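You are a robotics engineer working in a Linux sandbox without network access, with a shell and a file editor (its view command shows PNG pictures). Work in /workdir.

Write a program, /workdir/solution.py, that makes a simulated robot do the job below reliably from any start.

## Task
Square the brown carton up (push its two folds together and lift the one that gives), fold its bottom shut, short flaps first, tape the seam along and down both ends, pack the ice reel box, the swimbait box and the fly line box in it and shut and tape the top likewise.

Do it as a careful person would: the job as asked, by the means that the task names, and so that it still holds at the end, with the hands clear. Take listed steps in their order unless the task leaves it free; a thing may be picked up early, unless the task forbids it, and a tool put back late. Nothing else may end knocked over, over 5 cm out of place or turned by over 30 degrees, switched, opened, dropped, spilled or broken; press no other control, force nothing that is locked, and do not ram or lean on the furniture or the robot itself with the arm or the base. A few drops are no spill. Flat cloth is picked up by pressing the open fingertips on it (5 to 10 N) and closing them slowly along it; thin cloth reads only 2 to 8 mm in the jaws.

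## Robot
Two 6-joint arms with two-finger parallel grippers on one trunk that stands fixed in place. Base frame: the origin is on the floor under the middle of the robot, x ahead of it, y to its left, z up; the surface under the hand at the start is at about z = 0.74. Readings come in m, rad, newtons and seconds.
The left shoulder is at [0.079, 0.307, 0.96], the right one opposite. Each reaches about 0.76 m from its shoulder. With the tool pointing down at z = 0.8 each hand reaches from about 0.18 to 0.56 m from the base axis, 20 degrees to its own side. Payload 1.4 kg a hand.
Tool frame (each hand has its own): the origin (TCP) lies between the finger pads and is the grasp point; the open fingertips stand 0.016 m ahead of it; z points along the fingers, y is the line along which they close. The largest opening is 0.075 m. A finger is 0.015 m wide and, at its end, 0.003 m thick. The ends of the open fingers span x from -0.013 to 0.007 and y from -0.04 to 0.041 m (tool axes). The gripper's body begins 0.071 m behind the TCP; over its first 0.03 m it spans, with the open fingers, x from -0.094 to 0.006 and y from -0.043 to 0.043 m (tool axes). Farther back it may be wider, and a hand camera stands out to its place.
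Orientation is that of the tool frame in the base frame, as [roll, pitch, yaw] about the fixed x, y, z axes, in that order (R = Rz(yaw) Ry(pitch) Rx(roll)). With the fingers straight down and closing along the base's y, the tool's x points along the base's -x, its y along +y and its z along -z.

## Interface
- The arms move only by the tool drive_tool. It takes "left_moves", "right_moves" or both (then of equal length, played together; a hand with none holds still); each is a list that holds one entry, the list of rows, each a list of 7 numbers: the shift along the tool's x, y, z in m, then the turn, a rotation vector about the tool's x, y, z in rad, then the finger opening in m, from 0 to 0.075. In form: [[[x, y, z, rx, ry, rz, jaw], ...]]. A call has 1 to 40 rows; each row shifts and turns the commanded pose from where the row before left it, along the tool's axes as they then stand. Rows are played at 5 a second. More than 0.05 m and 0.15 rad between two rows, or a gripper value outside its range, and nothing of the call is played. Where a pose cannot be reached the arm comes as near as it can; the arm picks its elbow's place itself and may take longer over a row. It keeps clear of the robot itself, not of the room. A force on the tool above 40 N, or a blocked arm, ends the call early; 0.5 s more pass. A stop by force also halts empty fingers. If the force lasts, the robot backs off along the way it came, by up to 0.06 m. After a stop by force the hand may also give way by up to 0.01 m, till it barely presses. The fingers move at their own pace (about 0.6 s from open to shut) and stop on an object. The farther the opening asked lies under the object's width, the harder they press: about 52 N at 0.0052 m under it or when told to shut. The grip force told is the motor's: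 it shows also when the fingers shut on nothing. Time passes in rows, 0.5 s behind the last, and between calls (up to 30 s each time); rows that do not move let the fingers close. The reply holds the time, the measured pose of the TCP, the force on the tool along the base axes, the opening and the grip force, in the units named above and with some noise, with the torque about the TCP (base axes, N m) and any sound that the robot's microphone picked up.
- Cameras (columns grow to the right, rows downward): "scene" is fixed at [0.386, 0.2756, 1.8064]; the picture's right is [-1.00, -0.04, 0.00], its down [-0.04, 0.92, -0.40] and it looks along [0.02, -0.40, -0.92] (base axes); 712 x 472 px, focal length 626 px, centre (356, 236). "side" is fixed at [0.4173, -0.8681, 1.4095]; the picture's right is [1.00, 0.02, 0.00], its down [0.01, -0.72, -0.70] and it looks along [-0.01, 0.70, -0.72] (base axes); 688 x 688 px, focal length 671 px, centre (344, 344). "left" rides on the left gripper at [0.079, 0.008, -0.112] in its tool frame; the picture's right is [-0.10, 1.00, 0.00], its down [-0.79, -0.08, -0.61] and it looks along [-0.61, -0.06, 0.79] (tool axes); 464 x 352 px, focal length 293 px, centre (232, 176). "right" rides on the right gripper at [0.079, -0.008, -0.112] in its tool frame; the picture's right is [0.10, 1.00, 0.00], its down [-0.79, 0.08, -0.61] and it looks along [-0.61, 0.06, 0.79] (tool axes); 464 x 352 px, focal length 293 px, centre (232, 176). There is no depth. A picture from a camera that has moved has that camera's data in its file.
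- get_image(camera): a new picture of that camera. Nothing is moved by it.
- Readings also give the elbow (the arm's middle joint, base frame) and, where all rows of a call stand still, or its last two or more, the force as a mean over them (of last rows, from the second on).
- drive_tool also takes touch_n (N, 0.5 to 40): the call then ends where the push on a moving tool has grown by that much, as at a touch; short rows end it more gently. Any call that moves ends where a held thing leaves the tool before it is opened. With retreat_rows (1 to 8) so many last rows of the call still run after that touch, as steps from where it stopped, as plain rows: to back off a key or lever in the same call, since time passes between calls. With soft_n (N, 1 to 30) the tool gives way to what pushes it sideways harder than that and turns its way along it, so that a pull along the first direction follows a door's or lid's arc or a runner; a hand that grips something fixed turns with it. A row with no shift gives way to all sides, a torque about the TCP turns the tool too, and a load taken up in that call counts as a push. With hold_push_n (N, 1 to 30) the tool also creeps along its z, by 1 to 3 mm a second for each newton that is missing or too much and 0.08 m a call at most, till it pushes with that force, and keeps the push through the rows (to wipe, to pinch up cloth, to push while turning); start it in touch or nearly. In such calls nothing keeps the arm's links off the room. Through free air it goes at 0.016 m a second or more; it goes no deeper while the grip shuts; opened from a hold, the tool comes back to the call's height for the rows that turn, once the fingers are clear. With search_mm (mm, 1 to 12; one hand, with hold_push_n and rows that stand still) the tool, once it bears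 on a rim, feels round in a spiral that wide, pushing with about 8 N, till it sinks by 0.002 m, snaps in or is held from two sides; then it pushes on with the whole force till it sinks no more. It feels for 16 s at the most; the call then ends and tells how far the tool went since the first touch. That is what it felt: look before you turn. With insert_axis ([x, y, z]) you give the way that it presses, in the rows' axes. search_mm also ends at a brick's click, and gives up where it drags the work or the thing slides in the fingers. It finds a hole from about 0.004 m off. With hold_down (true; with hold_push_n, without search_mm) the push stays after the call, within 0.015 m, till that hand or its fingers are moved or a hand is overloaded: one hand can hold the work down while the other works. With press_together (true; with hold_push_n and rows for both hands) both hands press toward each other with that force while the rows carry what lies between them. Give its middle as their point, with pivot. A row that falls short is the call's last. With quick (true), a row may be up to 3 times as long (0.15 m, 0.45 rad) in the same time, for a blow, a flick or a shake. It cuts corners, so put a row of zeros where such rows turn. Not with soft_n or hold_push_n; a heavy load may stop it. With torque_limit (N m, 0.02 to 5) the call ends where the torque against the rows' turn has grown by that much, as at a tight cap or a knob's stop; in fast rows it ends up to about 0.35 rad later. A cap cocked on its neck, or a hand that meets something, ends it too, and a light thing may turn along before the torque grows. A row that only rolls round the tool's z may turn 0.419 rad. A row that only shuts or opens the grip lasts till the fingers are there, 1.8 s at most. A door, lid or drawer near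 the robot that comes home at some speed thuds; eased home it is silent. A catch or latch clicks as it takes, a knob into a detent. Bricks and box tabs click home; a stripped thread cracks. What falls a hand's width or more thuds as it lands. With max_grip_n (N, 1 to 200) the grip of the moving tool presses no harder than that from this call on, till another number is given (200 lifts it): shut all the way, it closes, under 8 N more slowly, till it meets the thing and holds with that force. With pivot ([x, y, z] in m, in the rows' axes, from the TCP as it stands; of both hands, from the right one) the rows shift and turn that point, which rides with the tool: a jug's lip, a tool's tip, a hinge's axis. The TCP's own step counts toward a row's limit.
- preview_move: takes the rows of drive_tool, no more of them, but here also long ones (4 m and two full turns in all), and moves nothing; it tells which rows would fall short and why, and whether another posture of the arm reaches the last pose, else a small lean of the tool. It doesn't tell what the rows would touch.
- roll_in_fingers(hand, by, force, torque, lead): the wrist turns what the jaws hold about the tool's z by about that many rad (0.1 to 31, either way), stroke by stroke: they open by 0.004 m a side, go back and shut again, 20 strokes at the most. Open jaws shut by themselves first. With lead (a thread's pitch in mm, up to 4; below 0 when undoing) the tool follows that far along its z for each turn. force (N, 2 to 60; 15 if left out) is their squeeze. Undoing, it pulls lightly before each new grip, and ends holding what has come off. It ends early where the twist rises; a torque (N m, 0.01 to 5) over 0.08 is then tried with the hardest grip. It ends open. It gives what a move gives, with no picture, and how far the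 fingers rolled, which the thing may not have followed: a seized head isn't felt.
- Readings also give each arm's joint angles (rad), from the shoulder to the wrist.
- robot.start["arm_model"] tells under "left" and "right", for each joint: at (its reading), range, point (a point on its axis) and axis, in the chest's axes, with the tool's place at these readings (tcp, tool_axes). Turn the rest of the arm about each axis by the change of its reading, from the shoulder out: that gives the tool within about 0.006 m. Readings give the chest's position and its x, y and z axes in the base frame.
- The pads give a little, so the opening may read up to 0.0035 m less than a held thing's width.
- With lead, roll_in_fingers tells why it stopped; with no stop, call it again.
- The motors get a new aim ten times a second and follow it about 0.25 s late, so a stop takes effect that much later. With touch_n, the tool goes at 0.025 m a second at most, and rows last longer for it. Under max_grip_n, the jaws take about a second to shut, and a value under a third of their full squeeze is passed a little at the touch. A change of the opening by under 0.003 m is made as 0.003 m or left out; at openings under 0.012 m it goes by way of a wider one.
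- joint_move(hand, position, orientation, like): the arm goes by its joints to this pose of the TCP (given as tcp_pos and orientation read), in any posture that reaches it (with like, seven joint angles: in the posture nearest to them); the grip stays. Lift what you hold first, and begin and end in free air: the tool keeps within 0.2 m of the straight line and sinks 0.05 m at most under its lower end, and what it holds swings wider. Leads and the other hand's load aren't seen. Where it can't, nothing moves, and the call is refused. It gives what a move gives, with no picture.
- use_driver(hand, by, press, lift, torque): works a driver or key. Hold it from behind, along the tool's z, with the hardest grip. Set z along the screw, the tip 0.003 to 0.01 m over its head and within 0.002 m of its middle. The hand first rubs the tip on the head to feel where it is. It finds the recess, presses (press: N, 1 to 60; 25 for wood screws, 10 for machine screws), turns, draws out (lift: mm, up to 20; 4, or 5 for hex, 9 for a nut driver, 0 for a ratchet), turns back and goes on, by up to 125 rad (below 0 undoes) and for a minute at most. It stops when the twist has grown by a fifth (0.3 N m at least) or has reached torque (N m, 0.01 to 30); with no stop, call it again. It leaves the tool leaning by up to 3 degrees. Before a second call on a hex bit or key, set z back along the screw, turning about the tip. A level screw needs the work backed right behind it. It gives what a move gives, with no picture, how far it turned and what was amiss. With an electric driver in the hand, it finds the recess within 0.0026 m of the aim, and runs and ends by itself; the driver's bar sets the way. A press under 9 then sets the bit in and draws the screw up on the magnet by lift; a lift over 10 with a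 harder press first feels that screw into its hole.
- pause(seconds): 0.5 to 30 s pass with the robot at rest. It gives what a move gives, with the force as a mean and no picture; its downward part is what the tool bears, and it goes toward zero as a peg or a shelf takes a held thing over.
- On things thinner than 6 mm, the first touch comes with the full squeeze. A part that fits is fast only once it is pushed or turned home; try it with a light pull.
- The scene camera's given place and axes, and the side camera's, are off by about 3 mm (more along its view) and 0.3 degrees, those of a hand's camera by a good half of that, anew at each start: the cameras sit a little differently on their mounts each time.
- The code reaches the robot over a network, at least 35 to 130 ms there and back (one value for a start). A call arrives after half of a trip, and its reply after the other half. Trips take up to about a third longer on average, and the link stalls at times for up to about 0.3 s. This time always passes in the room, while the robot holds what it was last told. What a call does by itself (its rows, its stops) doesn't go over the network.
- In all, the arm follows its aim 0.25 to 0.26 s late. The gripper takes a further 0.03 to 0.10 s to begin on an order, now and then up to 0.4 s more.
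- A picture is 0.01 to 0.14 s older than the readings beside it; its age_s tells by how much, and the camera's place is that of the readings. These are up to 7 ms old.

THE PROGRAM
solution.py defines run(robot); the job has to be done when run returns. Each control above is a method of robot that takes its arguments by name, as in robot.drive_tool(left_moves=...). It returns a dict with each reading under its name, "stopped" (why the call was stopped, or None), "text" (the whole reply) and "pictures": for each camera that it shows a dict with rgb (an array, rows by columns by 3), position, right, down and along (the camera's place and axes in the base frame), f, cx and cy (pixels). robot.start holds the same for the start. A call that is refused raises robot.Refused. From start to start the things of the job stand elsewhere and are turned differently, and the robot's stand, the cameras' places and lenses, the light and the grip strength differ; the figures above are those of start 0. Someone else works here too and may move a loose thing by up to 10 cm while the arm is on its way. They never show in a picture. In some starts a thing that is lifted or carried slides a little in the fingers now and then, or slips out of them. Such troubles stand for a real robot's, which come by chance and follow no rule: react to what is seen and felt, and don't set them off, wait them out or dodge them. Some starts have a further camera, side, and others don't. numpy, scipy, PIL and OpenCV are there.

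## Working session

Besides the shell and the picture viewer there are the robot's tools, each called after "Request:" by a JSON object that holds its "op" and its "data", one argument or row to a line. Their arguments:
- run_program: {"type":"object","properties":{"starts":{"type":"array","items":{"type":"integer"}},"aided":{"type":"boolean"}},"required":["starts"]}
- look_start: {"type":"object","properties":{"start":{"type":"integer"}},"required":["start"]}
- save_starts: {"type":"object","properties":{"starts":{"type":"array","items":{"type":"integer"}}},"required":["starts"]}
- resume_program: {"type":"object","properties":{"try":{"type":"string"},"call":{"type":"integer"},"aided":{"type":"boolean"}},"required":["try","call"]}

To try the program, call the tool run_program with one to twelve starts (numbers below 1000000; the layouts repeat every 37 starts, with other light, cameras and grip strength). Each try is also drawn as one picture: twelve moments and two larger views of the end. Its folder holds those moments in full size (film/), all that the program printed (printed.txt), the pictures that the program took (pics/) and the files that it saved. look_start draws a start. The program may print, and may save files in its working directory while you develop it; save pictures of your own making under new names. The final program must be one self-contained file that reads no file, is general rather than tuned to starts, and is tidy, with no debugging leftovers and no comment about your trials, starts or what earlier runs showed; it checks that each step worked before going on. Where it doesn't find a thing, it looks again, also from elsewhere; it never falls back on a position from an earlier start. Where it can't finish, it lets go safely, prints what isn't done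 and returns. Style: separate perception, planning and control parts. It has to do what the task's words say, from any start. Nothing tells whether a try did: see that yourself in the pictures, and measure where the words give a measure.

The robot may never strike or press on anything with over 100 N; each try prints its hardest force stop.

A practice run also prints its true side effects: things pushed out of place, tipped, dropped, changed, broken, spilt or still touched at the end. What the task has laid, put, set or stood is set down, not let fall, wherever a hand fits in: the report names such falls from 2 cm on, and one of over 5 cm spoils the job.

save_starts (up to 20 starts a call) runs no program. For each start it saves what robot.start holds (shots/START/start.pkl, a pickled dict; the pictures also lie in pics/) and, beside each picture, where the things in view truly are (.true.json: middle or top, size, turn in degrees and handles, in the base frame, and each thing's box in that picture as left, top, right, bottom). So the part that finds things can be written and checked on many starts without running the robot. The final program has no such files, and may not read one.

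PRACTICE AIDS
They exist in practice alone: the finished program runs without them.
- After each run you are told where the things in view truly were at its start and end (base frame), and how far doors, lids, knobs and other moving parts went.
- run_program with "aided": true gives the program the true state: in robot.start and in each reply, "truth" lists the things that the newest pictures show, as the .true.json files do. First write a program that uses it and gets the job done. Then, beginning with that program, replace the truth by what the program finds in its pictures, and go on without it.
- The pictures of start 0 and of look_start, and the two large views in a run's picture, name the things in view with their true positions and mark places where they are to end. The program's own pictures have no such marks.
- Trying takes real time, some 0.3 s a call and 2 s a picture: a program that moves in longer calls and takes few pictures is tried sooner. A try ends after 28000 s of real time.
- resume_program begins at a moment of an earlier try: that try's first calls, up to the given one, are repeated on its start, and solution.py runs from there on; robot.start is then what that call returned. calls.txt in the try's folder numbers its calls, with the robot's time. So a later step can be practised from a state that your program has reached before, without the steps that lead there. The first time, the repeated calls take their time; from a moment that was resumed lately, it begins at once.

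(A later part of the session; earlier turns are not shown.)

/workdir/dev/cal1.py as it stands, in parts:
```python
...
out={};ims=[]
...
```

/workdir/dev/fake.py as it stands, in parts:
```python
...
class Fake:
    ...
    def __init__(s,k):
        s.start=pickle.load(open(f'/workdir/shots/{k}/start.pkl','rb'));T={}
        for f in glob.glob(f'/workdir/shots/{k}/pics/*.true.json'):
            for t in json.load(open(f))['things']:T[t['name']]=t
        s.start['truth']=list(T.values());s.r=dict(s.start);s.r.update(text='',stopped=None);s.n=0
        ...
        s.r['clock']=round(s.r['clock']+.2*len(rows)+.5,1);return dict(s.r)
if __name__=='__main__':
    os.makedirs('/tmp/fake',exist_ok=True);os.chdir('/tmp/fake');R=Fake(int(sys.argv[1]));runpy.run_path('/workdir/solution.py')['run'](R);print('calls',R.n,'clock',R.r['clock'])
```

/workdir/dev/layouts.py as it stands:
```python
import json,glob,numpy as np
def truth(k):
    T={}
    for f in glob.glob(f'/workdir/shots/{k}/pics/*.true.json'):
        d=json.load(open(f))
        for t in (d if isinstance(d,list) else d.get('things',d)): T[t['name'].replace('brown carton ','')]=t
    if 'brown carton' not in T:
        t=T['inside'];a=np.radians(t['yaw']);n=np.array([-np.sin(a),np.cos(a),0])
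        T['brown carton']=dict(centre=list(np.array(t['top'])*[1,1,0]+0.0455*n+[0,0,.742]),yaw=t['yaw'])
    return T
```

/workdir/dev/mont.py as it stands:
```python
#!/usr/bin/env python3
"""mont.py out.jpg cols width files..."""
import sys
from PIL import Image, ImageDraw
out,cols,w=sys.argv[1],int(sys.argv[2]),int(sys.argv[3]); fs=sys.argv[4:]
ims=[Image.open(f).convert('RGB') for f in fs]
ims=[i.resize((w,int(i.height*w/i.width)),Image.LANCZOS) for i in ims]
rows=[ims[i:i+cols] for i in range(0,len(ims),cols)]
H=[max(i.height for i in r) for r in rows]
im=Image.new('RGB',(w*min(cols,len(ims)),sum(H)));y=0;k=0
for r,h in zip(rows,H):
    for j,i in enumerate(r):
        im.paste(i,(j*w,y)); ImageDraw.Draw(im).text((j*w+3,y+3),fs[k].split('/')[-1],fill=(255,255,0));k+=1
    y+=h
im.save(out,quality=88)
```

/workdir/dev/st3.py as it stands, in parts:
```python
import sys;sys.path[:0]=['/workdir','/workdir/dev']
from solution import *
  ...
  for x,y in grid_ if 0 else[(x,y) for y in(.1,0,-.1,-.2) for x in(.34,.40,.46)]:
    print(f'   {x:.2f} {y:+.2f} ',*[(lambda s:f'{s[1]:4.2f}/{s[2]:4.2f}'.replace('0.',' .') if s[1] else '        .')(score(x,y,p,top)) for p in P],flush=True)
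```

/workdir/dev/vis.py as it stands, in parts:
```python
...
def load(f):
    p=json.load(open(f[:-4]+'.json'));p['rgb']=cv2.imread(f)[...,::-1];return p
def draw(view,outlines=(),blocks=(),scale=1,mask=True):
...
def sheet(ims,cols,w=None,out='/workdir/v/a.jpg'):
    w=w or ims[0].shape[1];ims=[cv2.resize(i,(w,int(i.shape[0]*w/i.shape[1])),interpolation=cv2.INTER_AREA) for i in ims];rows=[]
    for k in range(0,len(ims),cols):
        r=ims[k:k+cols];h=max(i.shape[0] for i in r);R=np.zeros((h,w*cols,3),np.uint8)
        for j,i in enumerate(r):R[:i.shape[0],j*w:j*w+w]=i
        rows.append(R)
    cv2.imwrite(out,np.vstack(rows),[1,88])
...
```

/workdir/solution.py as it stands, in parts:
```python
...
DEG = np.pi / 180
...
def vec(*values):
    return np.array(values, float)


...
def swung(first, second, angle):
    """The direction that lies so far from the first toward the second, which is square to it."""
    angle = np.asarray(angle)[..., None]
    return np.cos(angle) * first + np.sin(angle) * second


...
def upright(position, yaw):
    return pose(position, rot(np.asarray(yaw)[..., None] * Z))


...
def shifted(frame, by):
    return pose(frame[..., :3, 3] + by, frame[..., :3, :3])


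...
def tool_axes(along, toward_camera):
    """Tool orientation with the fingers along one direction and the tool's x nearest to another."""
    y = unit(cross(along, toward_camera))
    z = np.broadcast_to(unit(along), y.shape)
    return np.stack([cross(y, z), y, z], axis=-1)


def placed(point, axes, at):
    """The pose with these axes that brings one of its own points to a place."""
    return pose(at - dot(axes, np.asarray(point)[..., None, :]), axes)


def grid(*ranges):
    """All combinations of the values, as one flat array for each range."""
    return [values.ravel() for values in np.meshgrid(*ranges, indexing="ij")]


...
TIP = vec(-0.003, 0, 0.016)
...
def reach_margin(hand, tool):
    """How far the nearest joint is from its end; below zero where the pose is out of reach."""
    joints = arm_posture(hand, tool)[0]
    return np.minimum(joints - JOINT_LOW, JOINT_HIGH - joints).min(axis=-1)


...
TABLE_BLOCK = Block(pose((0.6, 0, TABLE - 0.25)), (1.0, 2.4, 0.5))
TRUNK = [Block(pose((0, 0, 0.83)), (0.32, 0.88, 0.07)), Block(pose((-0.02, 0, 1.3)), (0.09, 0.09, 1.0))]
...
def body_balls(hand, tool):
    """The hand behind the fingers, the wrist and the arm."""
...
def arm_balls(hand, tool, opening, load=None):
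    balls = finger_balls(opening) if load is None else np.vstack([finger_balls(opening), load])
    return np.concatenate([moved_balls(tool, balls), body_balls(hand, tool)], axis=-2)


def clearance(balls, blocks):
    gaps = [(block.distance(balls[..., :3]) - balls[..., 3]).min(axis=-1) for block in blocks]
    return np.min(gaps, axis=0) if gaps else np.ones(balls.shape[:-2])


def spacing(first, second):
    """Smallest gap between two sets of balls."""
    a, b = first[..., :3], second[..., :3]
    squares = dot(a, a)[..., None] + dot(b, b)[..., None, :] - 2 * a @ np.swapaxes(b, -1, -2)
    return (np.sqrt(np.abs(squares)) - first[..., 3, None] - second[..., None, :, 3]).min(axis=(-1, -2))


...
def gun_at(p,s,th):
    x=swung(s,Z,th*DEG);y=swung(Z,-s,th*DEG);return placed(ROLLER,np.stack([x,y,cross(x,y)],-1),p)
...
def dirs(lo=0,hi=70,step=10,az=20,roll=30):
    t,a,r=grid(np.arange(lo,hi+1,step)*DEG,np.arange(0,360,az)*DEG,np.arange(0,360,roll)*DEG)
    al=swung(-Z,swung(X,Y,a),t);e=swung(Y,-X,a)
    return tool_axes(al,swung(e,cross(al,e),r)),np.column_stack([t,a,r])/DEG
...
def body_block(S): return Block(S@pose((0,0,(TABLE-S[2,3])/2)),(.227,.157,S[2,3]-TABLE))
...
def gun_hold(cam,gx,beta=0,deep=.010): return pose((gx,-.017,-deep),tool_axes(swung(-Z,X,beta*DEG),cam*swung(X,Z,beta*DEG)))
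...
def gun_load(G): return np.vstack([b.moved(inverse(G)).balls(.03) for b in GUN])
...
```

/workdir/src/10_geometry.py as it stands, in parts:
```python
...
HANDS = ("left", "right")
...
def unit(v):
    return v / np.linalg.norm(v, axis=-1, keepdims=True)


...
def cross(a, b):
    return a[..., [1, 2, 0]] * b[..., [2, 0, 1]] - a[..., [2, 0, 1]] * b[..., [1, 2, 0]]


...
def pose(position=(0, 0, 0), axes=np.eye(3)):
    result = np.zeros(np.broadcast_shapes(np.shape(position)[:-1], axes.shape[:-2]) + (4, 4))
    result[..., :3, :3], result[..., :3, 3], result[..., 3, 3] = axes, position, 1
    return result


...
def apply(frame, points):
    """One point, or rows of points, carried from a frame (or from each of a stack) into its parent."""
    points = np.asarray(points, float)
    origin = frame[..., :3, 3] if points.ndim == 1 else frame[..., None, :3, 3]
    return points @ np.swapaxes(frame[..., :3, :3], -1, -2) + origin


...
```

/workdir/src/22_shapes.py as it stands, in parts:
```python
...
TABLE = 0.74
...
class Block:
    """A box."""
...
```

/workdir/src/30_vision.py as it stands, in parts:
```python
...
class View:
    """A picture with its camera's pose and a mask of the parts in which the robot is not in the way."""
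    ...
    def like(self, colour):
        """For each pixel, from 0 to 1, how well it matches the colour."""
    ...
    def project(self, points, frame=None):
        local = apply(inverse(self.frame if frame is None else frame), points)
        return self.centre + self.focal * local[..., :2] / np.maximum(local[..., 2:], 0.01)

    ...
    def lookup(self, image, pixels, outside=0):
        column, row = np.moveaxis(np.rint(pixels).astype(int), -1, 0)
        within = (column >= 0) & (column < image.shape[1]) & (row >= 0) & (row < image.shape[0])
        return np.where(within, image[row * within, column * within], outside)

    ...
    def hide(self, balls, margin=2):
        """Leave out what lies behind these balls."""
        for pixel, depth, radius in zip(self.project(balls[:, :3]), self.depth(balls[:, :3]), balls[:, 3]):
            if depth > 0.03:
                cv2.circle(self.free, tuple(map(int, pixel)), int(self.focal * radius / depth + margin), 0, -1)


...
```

View /workdir/v/a.jpg

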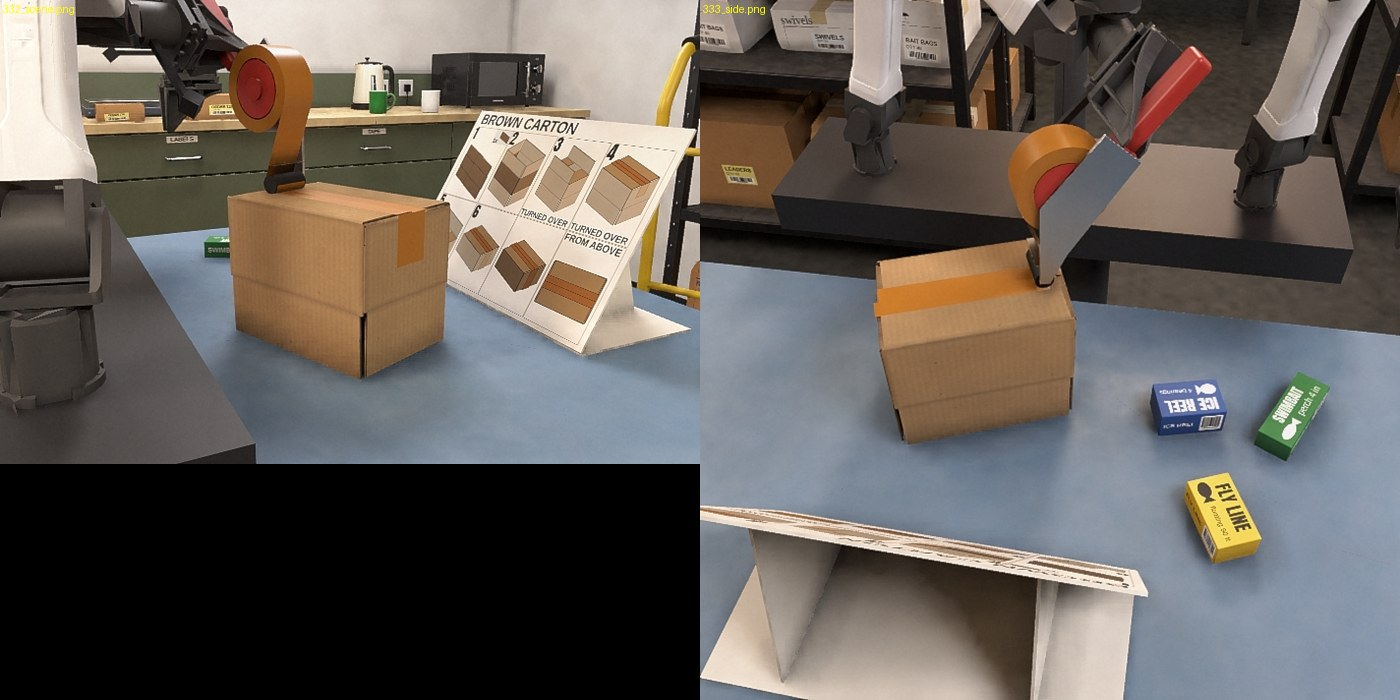

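```bash
cd /workdir; cat > dev/st4.py <<'EOF'
import sys;sys.path[:0]=['/workdir','/workdir/dev']
from solution import *
Rl,par=dirs(10,70,15,20,45)
SP=[(.08,.05),(.08,-.05),(0,.05),(-.08,.05),(0,-.05)]
HS=np.concatenate([placed(TIP,Rl,vec(a,b,.005)) for a,b in SP])
def rb(T,G): return arm_balls('right',T,.02,gun_load(G)[::2])
def ok(T,G): return np.minimum(reach_margin('right',T),10*clearance(rb(T,G),TRUNK+[TABLE_BLOCK]))
def few(b): return b[...,np.r_[0,4,8,11,12:b.shape[-2]],:][...,np.r_[0:4,22:b.shape[-2]-8],:]
def score(x,y,psi,top,verbose=False):
    S=upright(vec(x,y,top),psi*DEG);out=[(0,0,0,0,0)];H2=None
    for beta in(-15,0,15,30):
        G=gun_hold(1,-.04,beta)
        th=np.array([-90,-100,-115.]);TA=np.array([[S@gun_at(vec(.1256,0,z),X,t)@G for t in th] for z in(-.055,.015)]);mA=ok(TA,G).min(0)
        tb=np.array([-40,-25,-10,5,20.]);TB=np.array([[S@gun_at(vec(-.1256,0,z),X,t)@G for t in tb] for z in(-.06,.015)]);mB=ok(TB,G).min(0)
        if min(mA.max(),mB.max())<.08: continue
        if H2 is None:
            H=S@HS;m=np.minimum(reach_margin('left',H),reach_margin('left',shifted(H,.03*Z)));k=np.where(m>.12)[0]
            if not len(k):return out[0]
            m=np.minimum(m[k],10*clearance(body_balls('left',H[k]),TRUNK+[body_block(S)]));k=k[m>.1];m2=m[m>.1];H2=H[k];b2=few(arm_balls('left',H2,0.));k2=k
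            if not len(k):return out[0]
            t,c,hx=grid(np.arange(-70,71,10)*DEG,[-1,1],[-.08,-.04]);H=S@placed(TIP,tool_axes(swung(-Z,X,t),c[:,None]*swung(X,Z,t)),hx[:,None]*X+.005*Z)
            m1=np.minimum(reach_margin('left',H),reach_margin('left',shifted(H,.06*Z)));b1=few(arm_balls('left',H,.04));m1=np.minimum(m1,10*clearance(body_balls('left',H),TRUNK+[body_block(S)]))
        Tt=S@gun_at(vec(.06,0,.015),X,-85)@G
        s1=max(min(mA[k],np.minimum(m1,5*spacing(b1,np.vstack([rb(TA[0,k],G),rb(Tt,G)])[::2])).max()) for k in range(3))
        for k in range(len(tb)):
            if mB[k]<.08:continue
            sc=np.minimum(m2,5*spacing(b2,rb(TB[:,k],G)[:,22:].reshape(-1,4)));i=sc.argmax();s2=min(mB[k],sc[i]);out.append((min(s1,s2),s1,s2,beta,tb[k],mB[k],m2[i],SP[k2[i]//len(Rl)],par[k2[i]%len(Rl)]))
    return max(out,key=lambda o:o[0]+.01*o[2])
if __name__=='__main__':
  P=range(-120,1,15);top=float(sys.argv[1])
  print('top',top,'  ',*[f'{p:9}' for p in P])
  for x,y in [(x,y) for y in(0,-.08,-.16,-.24) for x in(.34,.39,.44,.49)]:
    print(f'   {x:.2f} {y:+.2f} ',*[(lambda s:f'{s[1]:4.2f}/{s[2]:4.2f}'.replace('0.',' .') if s[1] else '        .')(score(x,y,p,top)) for p in P],flush=True)
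EOF
export OMP_NUM_THREADS=1; (time python3 dev/st4.py .916 > /tmp/a.txt) 2>&1 | grep real & python3 dev/st4.py .845 > /tmp/b.txt; wait; cat /tmp/a.txt /tmp/b.txt
```

```text
real	0m7.495s
top 0.916         -120      -105       -90       -75       -60       -45       -30       -15         0
   0.34 +0.00          .         .         .  .13/ .07         .         .         .         .         .
   0.39 +0.00          .         .         .  .10/ .13  .11/ .09  .12/ .11         .  .46/ .16         .
   0.44 +0.00          .         .         .  .61/ .18  .16/ .17  .22/ .16  .62/ .33  .29/ .42  .22/ .08
   0.49 +0.00          .         .         .  .18/ .36  .23/ .17  .35/ .18  .62/ .30  .42/ .35         .
   0.34 -0.08          .         .  .19/ .15  .25/ .06         .         .         .         .  .28/ .09
   0.39 -0.08          .  .26/ .07  .28/ .26  .12/ .19  .61/ .13  .62/ .13  .50/ .21  .41/ .08         .
   0.44 -0.08          .         .  .41/ .18  .62/ .18  .62/ .18  .62/ .20  .58/ .42  .30/ .19         .
   0.49 -0.08          .         .  .11/ .34  .62/ .29  .62/ .18  .62/ .20  .53/ .44  .28/ .11         .
   0.34 -0.16          .  .17/ .11  .18/ .15  .35/ .18         .         .         .  .13/ .15         .
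   0.39 -0.16          .  .20/ .18  .26/ .19  .51/ .18  .62/ .19  .50/ .25  .42/ .21  .28/ .09         .
   0.44 -0.16          .  .30/ .26  .39/ .24  .61/ .21  .62/ .20  .62/ .35  .43/ .21         .         .
   0.49 -0.16          .  .08/ .27  .55/ .31  .62/ .21  .62/ .17  .56/ .27  .35/ .25         .         .
   0.34 -0.24   .08/ .08  .42/ .14  .31/ .15  .44/ .11  .40/ .17  .37/ .16  .26/ .19         .         .
   0.39 -0.24          .  .47/ .17  .62/ .14  .62/ .15  .59/ .20  .42/ .24  .28/ .10         .         .
   0.44 -0.24          .  .31/ .14  .54/ .17  .62/ .10  .56/ .20  .44/ .27  .30/ .09         .         .
   0.49 -0.24          .         .  .56/ .17  .61/ .18  .62/ .16  .49/ .23         .         .         .
top 0.845         -120      -105       -90       -75       -60       -45       -30       -15         0
   0.34 +0.00          .         .  .09/ .11         .         .         .         .         .         .
   0.39 +0.00          .         .  .22/ .15  .30/ .06  .35/ .09         .         .         .         .
   0.44 +0.00          .         .         .  .35/ .14  .39/ .13  .39/ .18  .38/ .24  .38/ .30         .
   0.49 +0.00          .         .         .  .39/ .28  .39/ .09  .39/ .16  .38/ .30         .         .
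   0.34 -0.08          .         .         .         .         .         .         .         .         .
   0.39 -0.08          .         .  .08/ .22  .24/ .10  .34/ .17         .         .         .         .
   0.44 -0.08          .         .  .25/ .23  .38/ .13  .38/ .10  .38/ .21  .38/ .30         .         .
   0.49 -0.08          .         .  .34/ .25  .38/ .24  .38/ .12  .38/ .23  .38/ .35         .         .
   0.34 -0.16          .         .         .  .34/ .05         .         .         .         .         .
   0.39 -0.16          .         .  .28/ .01  .38/ .07  .38/ .18  .38/ .12         .         .         .
   0.44 -0.16          .  .10/ .06  .24/ .23  .38/ .09  .38/ .20  .38/ .35  .38/ .25         .         .
   0.49 -0.16          .  .28/ .13  .34/ .23  .38/ .23  .38/ .13  .38/ .24  .38/ .10         .         .
   0.34 -0.24          .  .14/ .14  .38/ .01  .38/ .08         .  .37/ .10         .         .         .
   0.39 -0.24          .  .23/ .15  .38/ .13  .38/ .05  .38/ .21  .38/ .16         .         .         .
   0.44 -0.24          .  .33/ .21  .38/ .22  .38/ .05  .38/ .20  .38/ .30         .         .         .
   0.49 -0.24          .         .  .38/ .27  .38/ .15  .38/ .18  .38/ .28         .         .         .
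```

```bash
cd /workdir; python3 - <<'EOF'
import sys,json,glob;sys.path[:0]=['/workdir','/workdir/dev']
from layouts import truth
T=truth(5);print(list(T))
d=json.load(open('shots/5/pics/000_side.true.json'));print(d.keys());print([t for t in d['things'] if 'flap' not in t['name']][:12])
import pickle
s=pickle.load(open('shots/5/start.pkl','rb'));print(s.keys())
EOF
ls runs/043_start5; cat runs/043_start5/printed.txt | tail -5; ls runs/ | head -3; grep -il leaflet -r runs/0[34]* | head
```

```text
['brown carton', 'ice reel box', 'inside', 'swimbait box', 'fly line box', 'left bottom flap', 'front bottom flap', 'left wall', 'back bottom flap', 'left top flap', 'back wall', 'right bottom flap', 'front top flap', 'right wall', 'back top flap', 'right top flap']
dict_keys(['time_s', 'things'])
[{'name': 'brown carton', 'centre': [0.411, -0.037, 0.742], 'size': [0.22, 0.101, 0.004], 'yaw': -76.0, 'tilt': 0, 'foot_top_z': [0.74, 0.743], 'box': [258, 356, 374, 421]}, {'name': 'ice reel box', 'centre': [0.404, 0.22, 0.76], 'size': [0.085, 0.056, 0.04], 'yaw': -75.0, 'tilt': 0, 'foot_top_z': [0.74, 0.78], 'box': [442, 373, 518, 429]}, {'name': 'brown carton inside', 'top': [0.367, -0.048, 0.818], 'size': [0.208, 0.138], 'yaw': -76.0}, {'name': 'swimbait box', 'centre': [0.392, 0.356, 0.755], 'size': [0.125, 0.045, 0.03], 'yaw': 152.0, 'tilt': 0, 'foot_top_z': [0.74, 0.77], 'box': [544, 366, 619, 454]}, {'name': 'fly line box', 'centre': [0.561, 0.262, 0.757], 'size': [0.09, 0.052, 0.035], 'yaw': 23.0, 'tilt': 0, 'foot_top_z': [0.74, 0.775], 'box': [475, 465, 552, 554]}, {'name': 'brown carton left wall', 'centre': [0.402, -0.003, 0.748], 'moves': 'turns', 'axis': [-0.97, -0.25, 0.0], 'pivot': [0.421, -0.076, 0.749], 'now': 2.0, 'shut_open': [90.0, 0.0], 'box': [260, 357, 374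, 415]}, {'name': 'brown carton back wall', 'centre': [0.448, -0.183, 0.751], 'moves': 'turns', 'axis': [-0.97, -0.25, 0.0], 'pivot': [0.475, -0.289, 0.749], 'now': 178.0, 'shut_open': [90.0, 0.0], 'box': [89, 359, 261, 431]}, {'name': 'brown carton right wall', 'centre': [0.456, -0.217, 0.744], 'moves': 'turns', 'axis': [-0.97, -0.25, 0.0], 'pivot': [0.438, -0.144, 0.743], 'now': 2.0, 'shut_open': [90.0, 0.0]}]
dict_keys(['stopped', 'text', 'clock', 'left_tcp_pos', 'left_orientation', 'left_contact_force', 'left_moment', 'left_finger_gap', 'left_gripper_force', 'left_joint angles', 'left_elbow', 'right_tcp_pos', 'right_orientation', 'right_contact_force', 'right_moment', 'right_finger_gap', 'right_gripper_force', 'right_joint angles', 'right_elbow', 'chest position', 'chest axes', 'pictures', 'arm_model'])
calls.txt
film
film.png
lab.pkl
pics
printed.txt
solution.py
      carton [0.324, -0.093, 0.866] -67.0 90  walls 88 88 92 bot LRFB 90 90 90 90 top 1 0? 1 1
   ! ['heard: snap']
back roller [100.  -1.  84.] th -80 FR [-0.7  1.6 -0.2] FL [-0.6  0.4 -0.4] gap 0.0218 true-model centre [-2. -2. -2.]
      carton [0.324, -0.093, 0.866] -67.0 90  walls 88 88 92 bot LRFB 90 90 90 90 top 1? 0 1 1
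look 0.5999462684023976
003_start0
004_start11
005_start5
runs/031_start5/lab.pkl
runs/032_start5/lab.pkl
runs/033_start5/lab.pkl
runs/034_start5/lab.pkl
runs/035_start5/lab.pkl
runs/036_start5/lab.pkl
runs/037_start5/lab.pkl
runs/038_start5/lab.pkl
runs/039_start5/lab.pkl
runs/040_start5/lab.pkl
```

```bash
cd /workdir; python3 - <<'EOF'
import pickle,glob
d=pickle.load(open('runs/043_start5/lab.pkl','rb'));k=list(d)[-1];cmd,jaw,T,mem=pickle.loads(d[k]);print(list(T));print(mem.get('leaf'))
for n in T:
    if 'flap' not in n and 'wall' not in n:print(T[n])
EOF
grep -n leaf exp/*.py | head -5; python3 dev/mont.py v/a.jpg 4 480 shots/{0,1,2,3,6,8,9,12,19,13,18,34}/pics/000_scene.png
```

```text
['brown carton', 'ice reel box', 'inside', 'swimbait box', 'fly line box', 'left bottom flap', 'front bottom flap', 'left wall', 'back bottom flap', 'left top flap', 'back wall', 'right bottom flap', 'front top flap', 'right wall', 'back top flap', 'right top flap', 'red tape gun', 'carton leaflet']
None
{'name': 'brown carton', 'centre': [0.324, -0.093, 0.866], 'size': [0.22, 0.101, 0.004], 'yaw': -67.0, 'tilt': 90, 'foot_top_z': [0.816, 0.917]}
{'name': 'ice reel box', 'centre': [0.404, 0.22, 0.76], 'size': [0.085, 0.056, 0.04], 'yaw': -75.0, 'tilt': 0, 'foot_top_z': [0.74, 0.78]}
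{'name': 'brown carton inside', 'top': [0.394, -0.063, 0.911], 'size': [0.208, 0.138], 'yaw': -67.0}
{'name': 'swimbait box', 'centre': [0.392, 0.356, 0.755], 'size': [0.125, 0.045, 0.03], 'yaw': 152.0, 'tilt': 0, 'foot_top_z': [0.74, 0.77]}
{'name': 'fly line box', 'centre': [0.561, 0.262, 0.757], 'size': [0.09, 0.052, 0.035], 'yaw': 23.0, 'tilt': 0, 'foot_top_z': [0.74, 0.775]}
{'name': 'red tape gun', 'centre': [0.435, -0.175, 1.146], 'size': [0.307, 0.125, 0.058], 'yaw': -66.0, 'tilt': 91, 'foot_top_z': [0.983, 1.309], 'handles': [[0.421, -0.143, 1.234]]}
{'name': 'carton leaflet', 'centre': [0.727, -0.041, 0.873], 'size': [0.42, 0.193, 0.265], 'yaw': -91.0, 'tilt': 0, 'foot_top_z': [0.74, 1.005]}
exp/c1.py:3:    L.mem['leaf']=(pose((o[0]+.33,0,.87)),(.25,.6,.27))
exp/f4.py:2:    L=Lab(robot);L.img('side');S=stand(L);print(desc(S),L.T['carton leaflet'] if 'carton leaflet' in L.T else '')
```

View /workdir/v/a.jpg

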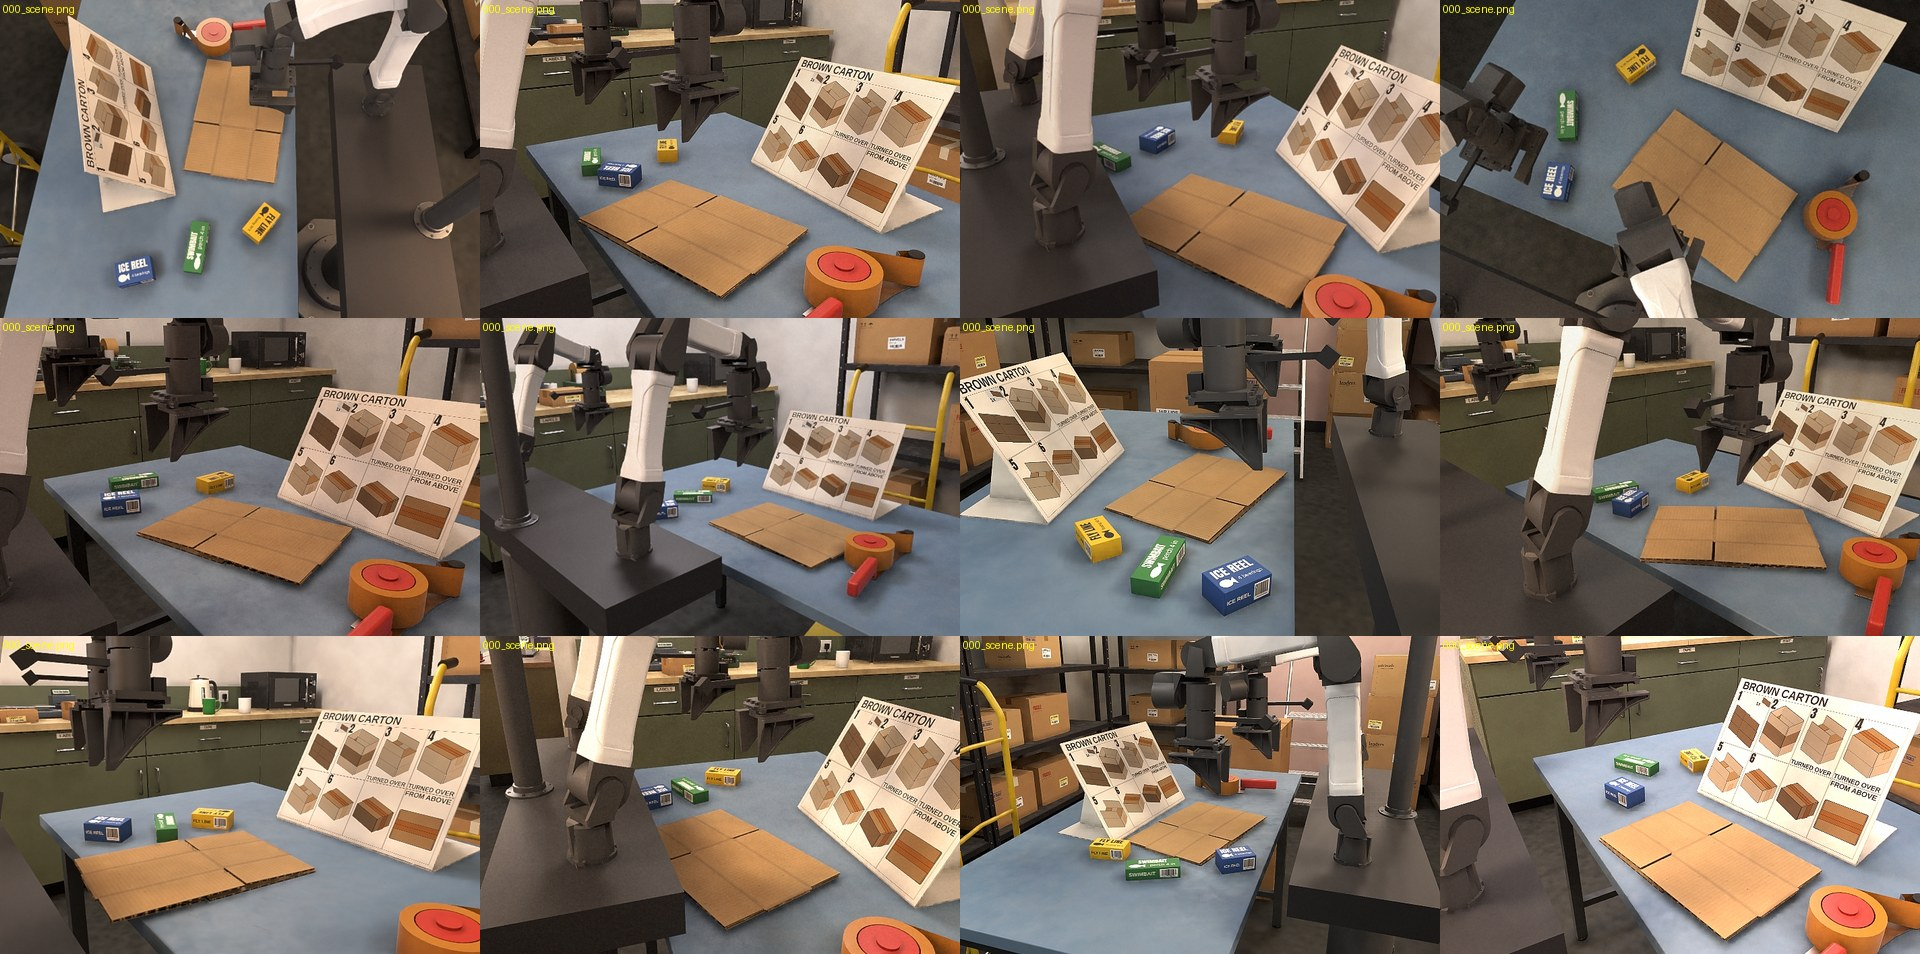

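```bash
cd /workdir; cat dev/vis.py; python3 dev/mont.py v/a.jpg 6 320 shots/{0,1,2,13,17,28,32,3,8}/pics/000_{left,right}.png
```

```text
import sys,json,glob,pickle,os;sys.path[:0]=['/workdir','/workdir/dev']
exec(''.join(open(f).read() for f in sorted(glob.glob('/workdir/src/[1-3]*.py'))))
np.set_printoptions(precision=3,suppress=True,linewidth=200)
from layouts import truth
def load(f):
    p=json.load(open(f[:-4]+'.json'));p['rgb']=cv2.imread(f)[...,::-1];return p
def draw(view,outlines=(),blocks=(),scale=1,mask=True):
    im=view.rgb[...,::-1].copy()
    if mask:im[view.free==0]*=.5
    im=cv2.resize(im.astype(np.uint8),None,fx=scale,fy=scale,interpolation=cv2.INTER_CUBIC);P=lambda p:tuple(int(v) for v in np.clip((p+.5)*scale*8-4,-1e5,1e5))
    for b in blocks:
        c=view.project(b.corners())
        for i,j in EDGES:cv2.line(im,P(c[i]),P(c[j]),(255,0,255),1,cv2.LINE_AA,3)
    for o in outlines:
        for p,e,w in zip(o.pixels,o.edges,o.weights):
            cv2.circle(im,P(p),8,(255,0,255),-1,cv2.LINE_AA,3)
            if w>.1:cv2.circle(im,P(e),8,(0,255,0),-1,cv2.LINE_AA,3)
    return im
def sheet(ims,cols,w=None,out='/workdir/v/a.jpg'):
    w=w or ims[0].shape[1];ims=[cv2.resize(i,(w,int(i.shape[0]*w/i.shape[1])),interpolation=cv2.INTER_AREA) for i in ims];rows=[]
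    for k in range(0,len(ims),cols):
        r=ims[k:k+cols];h=max(i.shape[0] for i in r);R=np.zeros((h,w*cols,3),np.uint8)
        for j,i in enumerate(r):R[:i.shape[0],j*w:j*w+w]=i
        rows.append(R)
    cv2.imwrite(out,np.vstack(rows),[1,88])
def true_place(T):
    c=T['brown carton'];return upright(vec(*c['centre'][:2],TABLE),c['yaw']*DEG)
```

View /workdir/v/a.jpg

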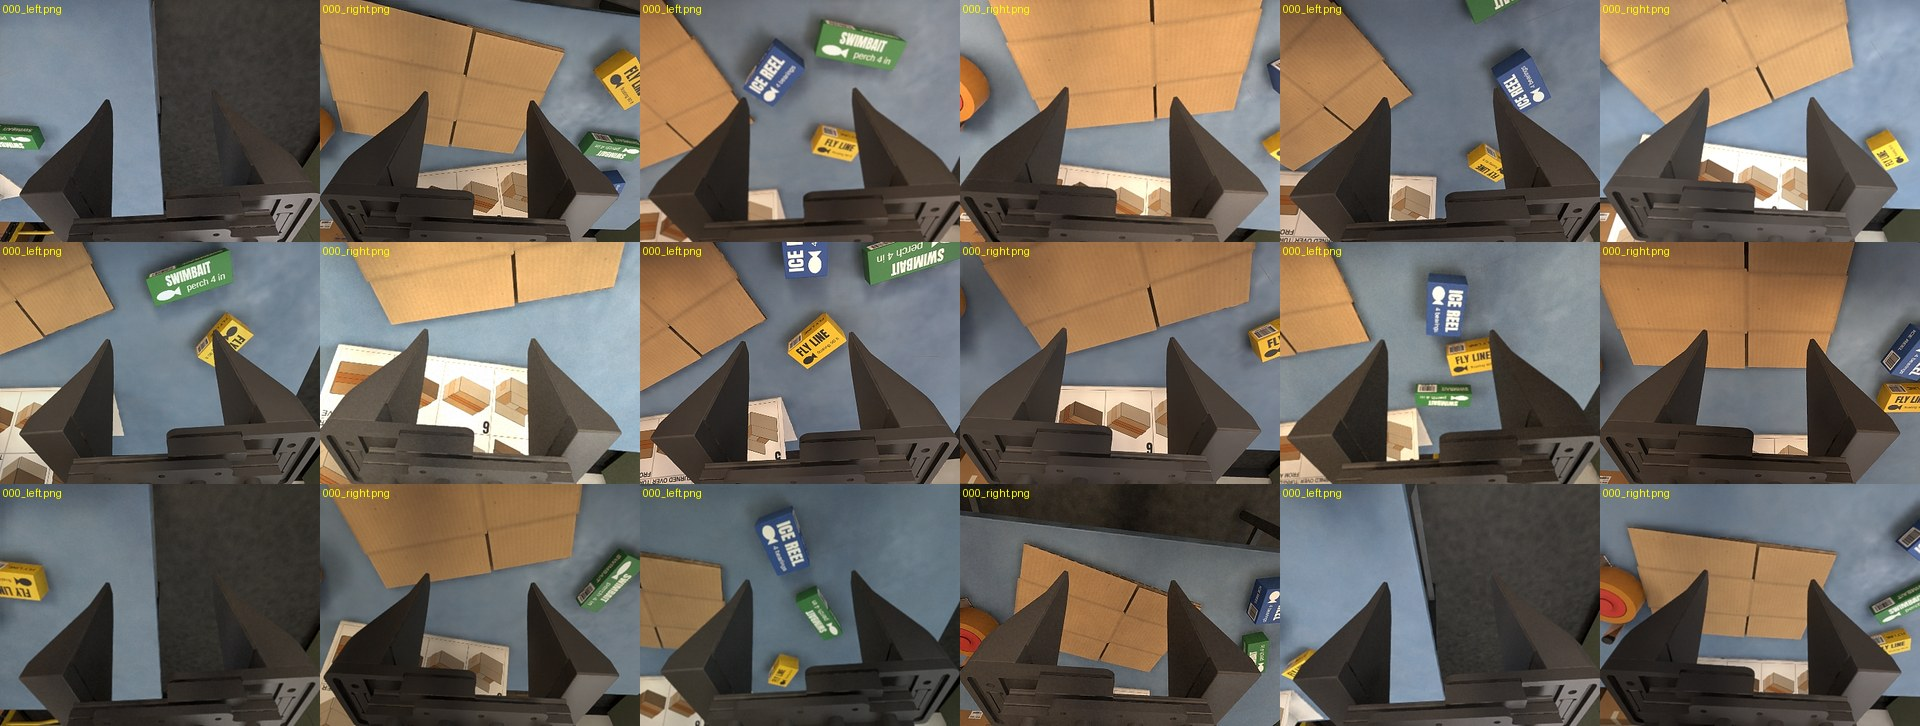

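```bash
cd /workdir; cat dev/cal1.py dev/cal2.py; cat > dev/leaf.py <<'EOF'
from vis import *
def tcp(r,h): return pose(r[h+'_tcp_pos'],Rotation.from_euler('xyz',r[h+'_orientation']).as_matrix())
ims=[];out={}
for k in range(37):
    s=pickle.load(open(f'/workdir/shots/{k}/start.pkl','rb'));V=[]
    for n,p in s['pictures'].items():
        v=View(p)
        for h in HANDS:v.hide(arm_balls(h,tcp(s,h),.075))
        lum=v.rgb.mean(-1);v.likeness['p']=((np.linalg.norm(v.chroma-(.06,-.1),axis=-1)<.17)&(lum>1.25*np.median(lum))).astype(float);V.append(v)
    up=unit(vec(.134,0,.265));t=np.linspace(-.19,.19,14)[:,None];u=np.linspace(.02,.28,9)[:,None]
    def score(F,d):
        I=np.vstack([t*Y+d*up,t*Y+(.297-d)*up,u*up+(.21-d)*Y,u*up-(.21-d)*Y]);O=np.vstack([t*Y-d*X,t*Y+(.297+d)*up,u*up+(.21+d)*Y,u*up-(.21+d)*Y]);tot=0
        for v in V:
            a,b=v.project(apply(F,I)),v.project(apply(F,O));tot=tot+((v.lookup(v.like('p'),a)-v.lookup(v.like('p'),b))*v.lookup(v.free,a)*v.lookup(v.free,b)).sum(-1)
        return tot
    x,y,a=grid(np.arange(.4,.85,.012),np.arange(-.35,.2,.015),np.arange(-24,25,4)*DEG);F=upright(np.c_[x,y,0*x+TABLE],a);i=score(F,.012).argmax()
    x,y,a=grid(x[i]+np.arange(-.02,.021,.003),y[i]+np.arange(-.02,.021,.004),a[i]+np.arange(-4,5)*DEG);F=upright(np.c_[x,y,0*x+TABLE],a);sc=score(F,.006);i=sc.argmax()
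    T=truth(k);out[k]=(x[i],y[i],a[i]);print(k,f'{x[i]:.3f} {y[i]:.3f} {a[i]/DEG:.0f} sc {sc[i]:.0f}',np.round(T['brown carton']['centre'][:2],2),T['brown carton']['yaw'],T.get('red tape gun',{}).get('centre',''))
    if k in(0,2,5,13,28,31):ims.append(draw(V[list(s['pictures']).index('scene')],blocks=[Block(F[i]@pose(up*.1485,np.c_[up,Y,cross(up,Y)]),(.297,.42,.001))]))
sheet(ims,3,600);pickle.dump(out,open('/workdir/dev/leaf.pkl','wb'))
EOF
cd dev; python3 leaf.py
```

```text
from vis import *
import sys
out={};ims=[]
for s in(5,11):
    st=pickle.load(open(f'/workdir/shots/{s}/start.pkl','rb'));B=lying_carton(true_place(truth(s)),2*DEG)
    for h in HANDS:
        mount=inverse(pose(st[h+'_tcp_pos'],Rotation.from_euler('xyz',st[h+'_orientation']).as_matrix()))@View(st['pictures'][h]).frame
        for f in sorted(glob.glob(f'/workdir/runs/031_start{s}/pics/*{h}.png'))[1:]:
            v=View(load(f));tool=v.frame@inverse(mount);v.hide(moved_balls(tool,np.vstack([finger_balls(.075),PALM_BALLS[:9]])));x=np.zeros(6)
            cam=lambda x:tool@pose(x[:3],rot(x[3:]))@mount
            for reach in(30,20,12,6,4,3):
                v.frame=cam(x);o=Outline(v,B).search('card',reach)
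                x,sd=adjust(lambda x:o.misses(B,cam(x)),o.weights,x,0*x,vec(.01,.01,.01,.07,.07,.07),max(reach/4,.7))
            m=o.misses(B,cam(x));q=arm_posture(h,tool)[0]
            print(s,h[0],f[-13:-10].strip('_/'),q.round(2),(1000*x[:3]).round(1),(x[3:]/DEG).round(1),'sd',(1000*sd[:3].max()).round(1),'n',len(m),(o.weights>.3).sum(),np.median(np.abs(m[o.weights>.3])).round(2))
            out.setdefault((s,h),[]).append((f,tool,x,sd,mount));ims.append(draw(v,[o]))
pickle.dump(out,open('/tmp/cal1.pkl','wb'));sheet(ims[::7][:8],4)
from vis import *
D=pickle.load(open('/tmp/cal1.pkl','rb'))
def torques(h,q):
    T,P,A=arm_forward(h,q);ms=[(1.0,(P[1]+P[2])/2,2),(1.0,(P[2]+P[3])/2,3),(0.35,P[3]*.3+P[4]*.7,4),(0.35,P[4],5),(0.6,apply(T,(-.044,0,-.09)),6)]
    return np.array([sum(A[j]@np.cross(c-P[j],-9.81*m*Z) for m,c,n in ms if j<n) for j in range(6)])
data={}
for (s,h),rows in D.items():
    B=lying_carton(true_place(truth(s)),2*DEG);L=[]
    for f,tool,x,sd,mount in rows:
        v=View(load(f));v.hide(moved_balls(tool,np.vstack([finger_balls(.075),PALM_BALLS[:9]])));v.frame=tool@pose(x[:3],rot(x[3:]))@mount
        o=Outline(v,B).search('card',3);q=arm_posture(h,tool)[0];L.append((o,tool,q,torques(h,q),mount,x,sd))
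    data[s,h]=(B,L)
def true_tool(h,tool,q,tau,p):
    d=p[:6]+p[12:18]*tau+p[18:24]*np.tanh(tau/.05)
    return arm_forward(h,q+d)[0]@inverse(arm_forward(h,q)[0])@tool
for name,sp in [('offs',[.03]*6+[1e-6]*18),('offs+mount',[.03]*6+[.002]*3+[.004]*3+[1e-6]*12),('+sag',[.03]*6+[.002]*3+[.004]*3+[.003,.003,.003,.02,.02,.02]+[1e-6]*6),('+sag+play',[.03]*6+[.002]*3+[.004]*3+[.003,.003,.003,.02,.02,.02]+[.01]*6)]:
  print(name)
  for (s,h),(B,L) in data.items():
    def ms(p): return np.concatenate([o.misses(B,true_tool(h,tool,q,tau,p)@mount@pose(p[6:9],rot(p[9:12]))) for o,tool,q,tau,mount,*_ in L])
    W=np.concatenate([l[0].weights for l in L]);p=np.zeros(24)
    for w in(8,4,3,3):p,sd=adjust(ms,W*.15,p,0*p,np.array(sp),w)
    m=ms(p)[W>.3];print(s,h,'rms px',np.sqrt(np.mean(m**2)).round(2),'med',np.median(np.abs(m)).round(2),'offs',(p[:6]/DEG).round(2),'mount',(p[6:9]*1000).round(1),(p[9:12]/DEG).round(2),'sag',(p[12:18]*1000).round(1),'play',(p[18:]/DEG).round(2))
    if name=='+sag+play':print('   per picture',[round(float(np.sqrt(np.median(o.misses(B,true_tool(h,tool,q,tau,p)@mount@pose(p[6:9],rot(p[9:12])))[o.weights>.3]**2))),1) for o,tool,q,tau,mount,*_ in L])
0 0.632 -0.279 16 sc 39 [ 0.42 -0.24] -97.0 
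1 0.707 -0.234 -3 sc 63 [ 0.39 -0.16] -74.0 
2 0.593 -0.230 -8 sc 49 [ 0.33 -0.19] -59.0 
3 0.770 -0.136 -1 sc 44 [ 0.52 -0.02] -105.0 
4 0.629 -0.241 20 sc 51 [ 0.34 -0.23] -72.0 
5 0.626 -0.051 -2 sc 45 [ 0.41 -0.04] -76.0 
6 0.746 -0.233 2 sc 46 [ 0.51 -0.08] -70.0 
7 0.599 -0.234 10 sc 39 [ 0.31 -0.22] -47.0 [0.364, -0.596, 0.769]
8 0.791 -0.219 2 sc 45 [ 0.55 -0.21] -93.0 [0.514, -0.546, 0.769]
9 0.713 -0.177 0 sc 47 [ 0.48 -0.1 ] -111.0 
10 0.722 -0.211 2 sc 65 [ 0.49 -0.18] -111.0 [0.464, -0.546, 0.769]
11 0.665 -0.121 0 sc 49 [ 0.39 -0.03] -102.0 
12 0.755 -0.350 -11 sc 55 [ 0.46 -0.23] -54.0 [0.514, -0.596, 0.769]
13 0.554 -0.110 -1 sc 19 [ 0.28 -0.1 ] -73.0 
14 0.680 -0.076 4 sc 58 [ 0.37 -0.06] -92.0 
15 0.662 -0.121 0 sc 41 [ 0.39 -0.04] -90.0 [0.414, -0.446, 0.769]
16 0.800 -0.165 4 sc 54 [ 0.5  -0.13] -78.0 
17 0.608 -0.184 3 sc 35 [ 0.31 -0.11] -69.0 
18 0.650 -0.043 -8 sc 43 [0.49 0.07] -106.0 
19 0.803 -0.053 1 sc 42 [ 0.52 -0.01] 175.0 
20 0.677 0.043 -6 sc 49 [ 0.45 -0.04] -69.0 [0.414, -0.396, 0.769]
21 0.710 -0.271 2 sc 60 [ 0.37 -0.19] -78.0 [0.464, -0.546, 0.769]
22 0.638 -0.178 -4 sc 49 [ 0.39 -0.06] -68.0 
23 0.716 -0.170 1 sc 41 [ 0.44 -0.1 ] -90.0 
24 0.698 -0.136 8 sc 45 [ 0.4  -0.07] -98.0 [0.464, -0.446, 0.769]
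25 0.674 -0.103 -6 sc 50 [ 0.33 -0.09] -71.0 [0.414, -0.496, 0.769]
26 0.599 -0.234 -8 sc 53 [ 0.41 -0.18] -101.0 
27 0.593 -0.192 7 sc 51 [ 0.35 -0.18] -71.0 
28 0.659 -0.061 5 sc 46 [ 0.31 -0.01] -86.0 [0.414, -0.396, 0.769]
29 0.791 -0.219 1 sc 44 [ 0.52 -0.17] -87.0 
30 0.671 -0.155 -4 sc 36 [ 0.42 -0.14] -68.0 
31 0.563 -0.155 -7 sc 56 [ 0.32 -0.2 ] -74.0 [0.364, -0.596, 0.769]
32 0.632 -0.324 -11 sc 43 [ 0.3  -0.19] -76.0 
33 0.677 -0.095 -12 sc 59 [ 0.41 -0.09] -74.0 
34 0.665 -0.214 13 sc 52 [ 0.46 -0.18] -80.0 
35 0.713 -0.230 -2 sc 53 [ 0.53 -0.22] -106.0 [0.464, -0.596, 0.769]
36 0.710 -0.117 3 sc 58 [ 0.43 -0.06] -75.0 
```

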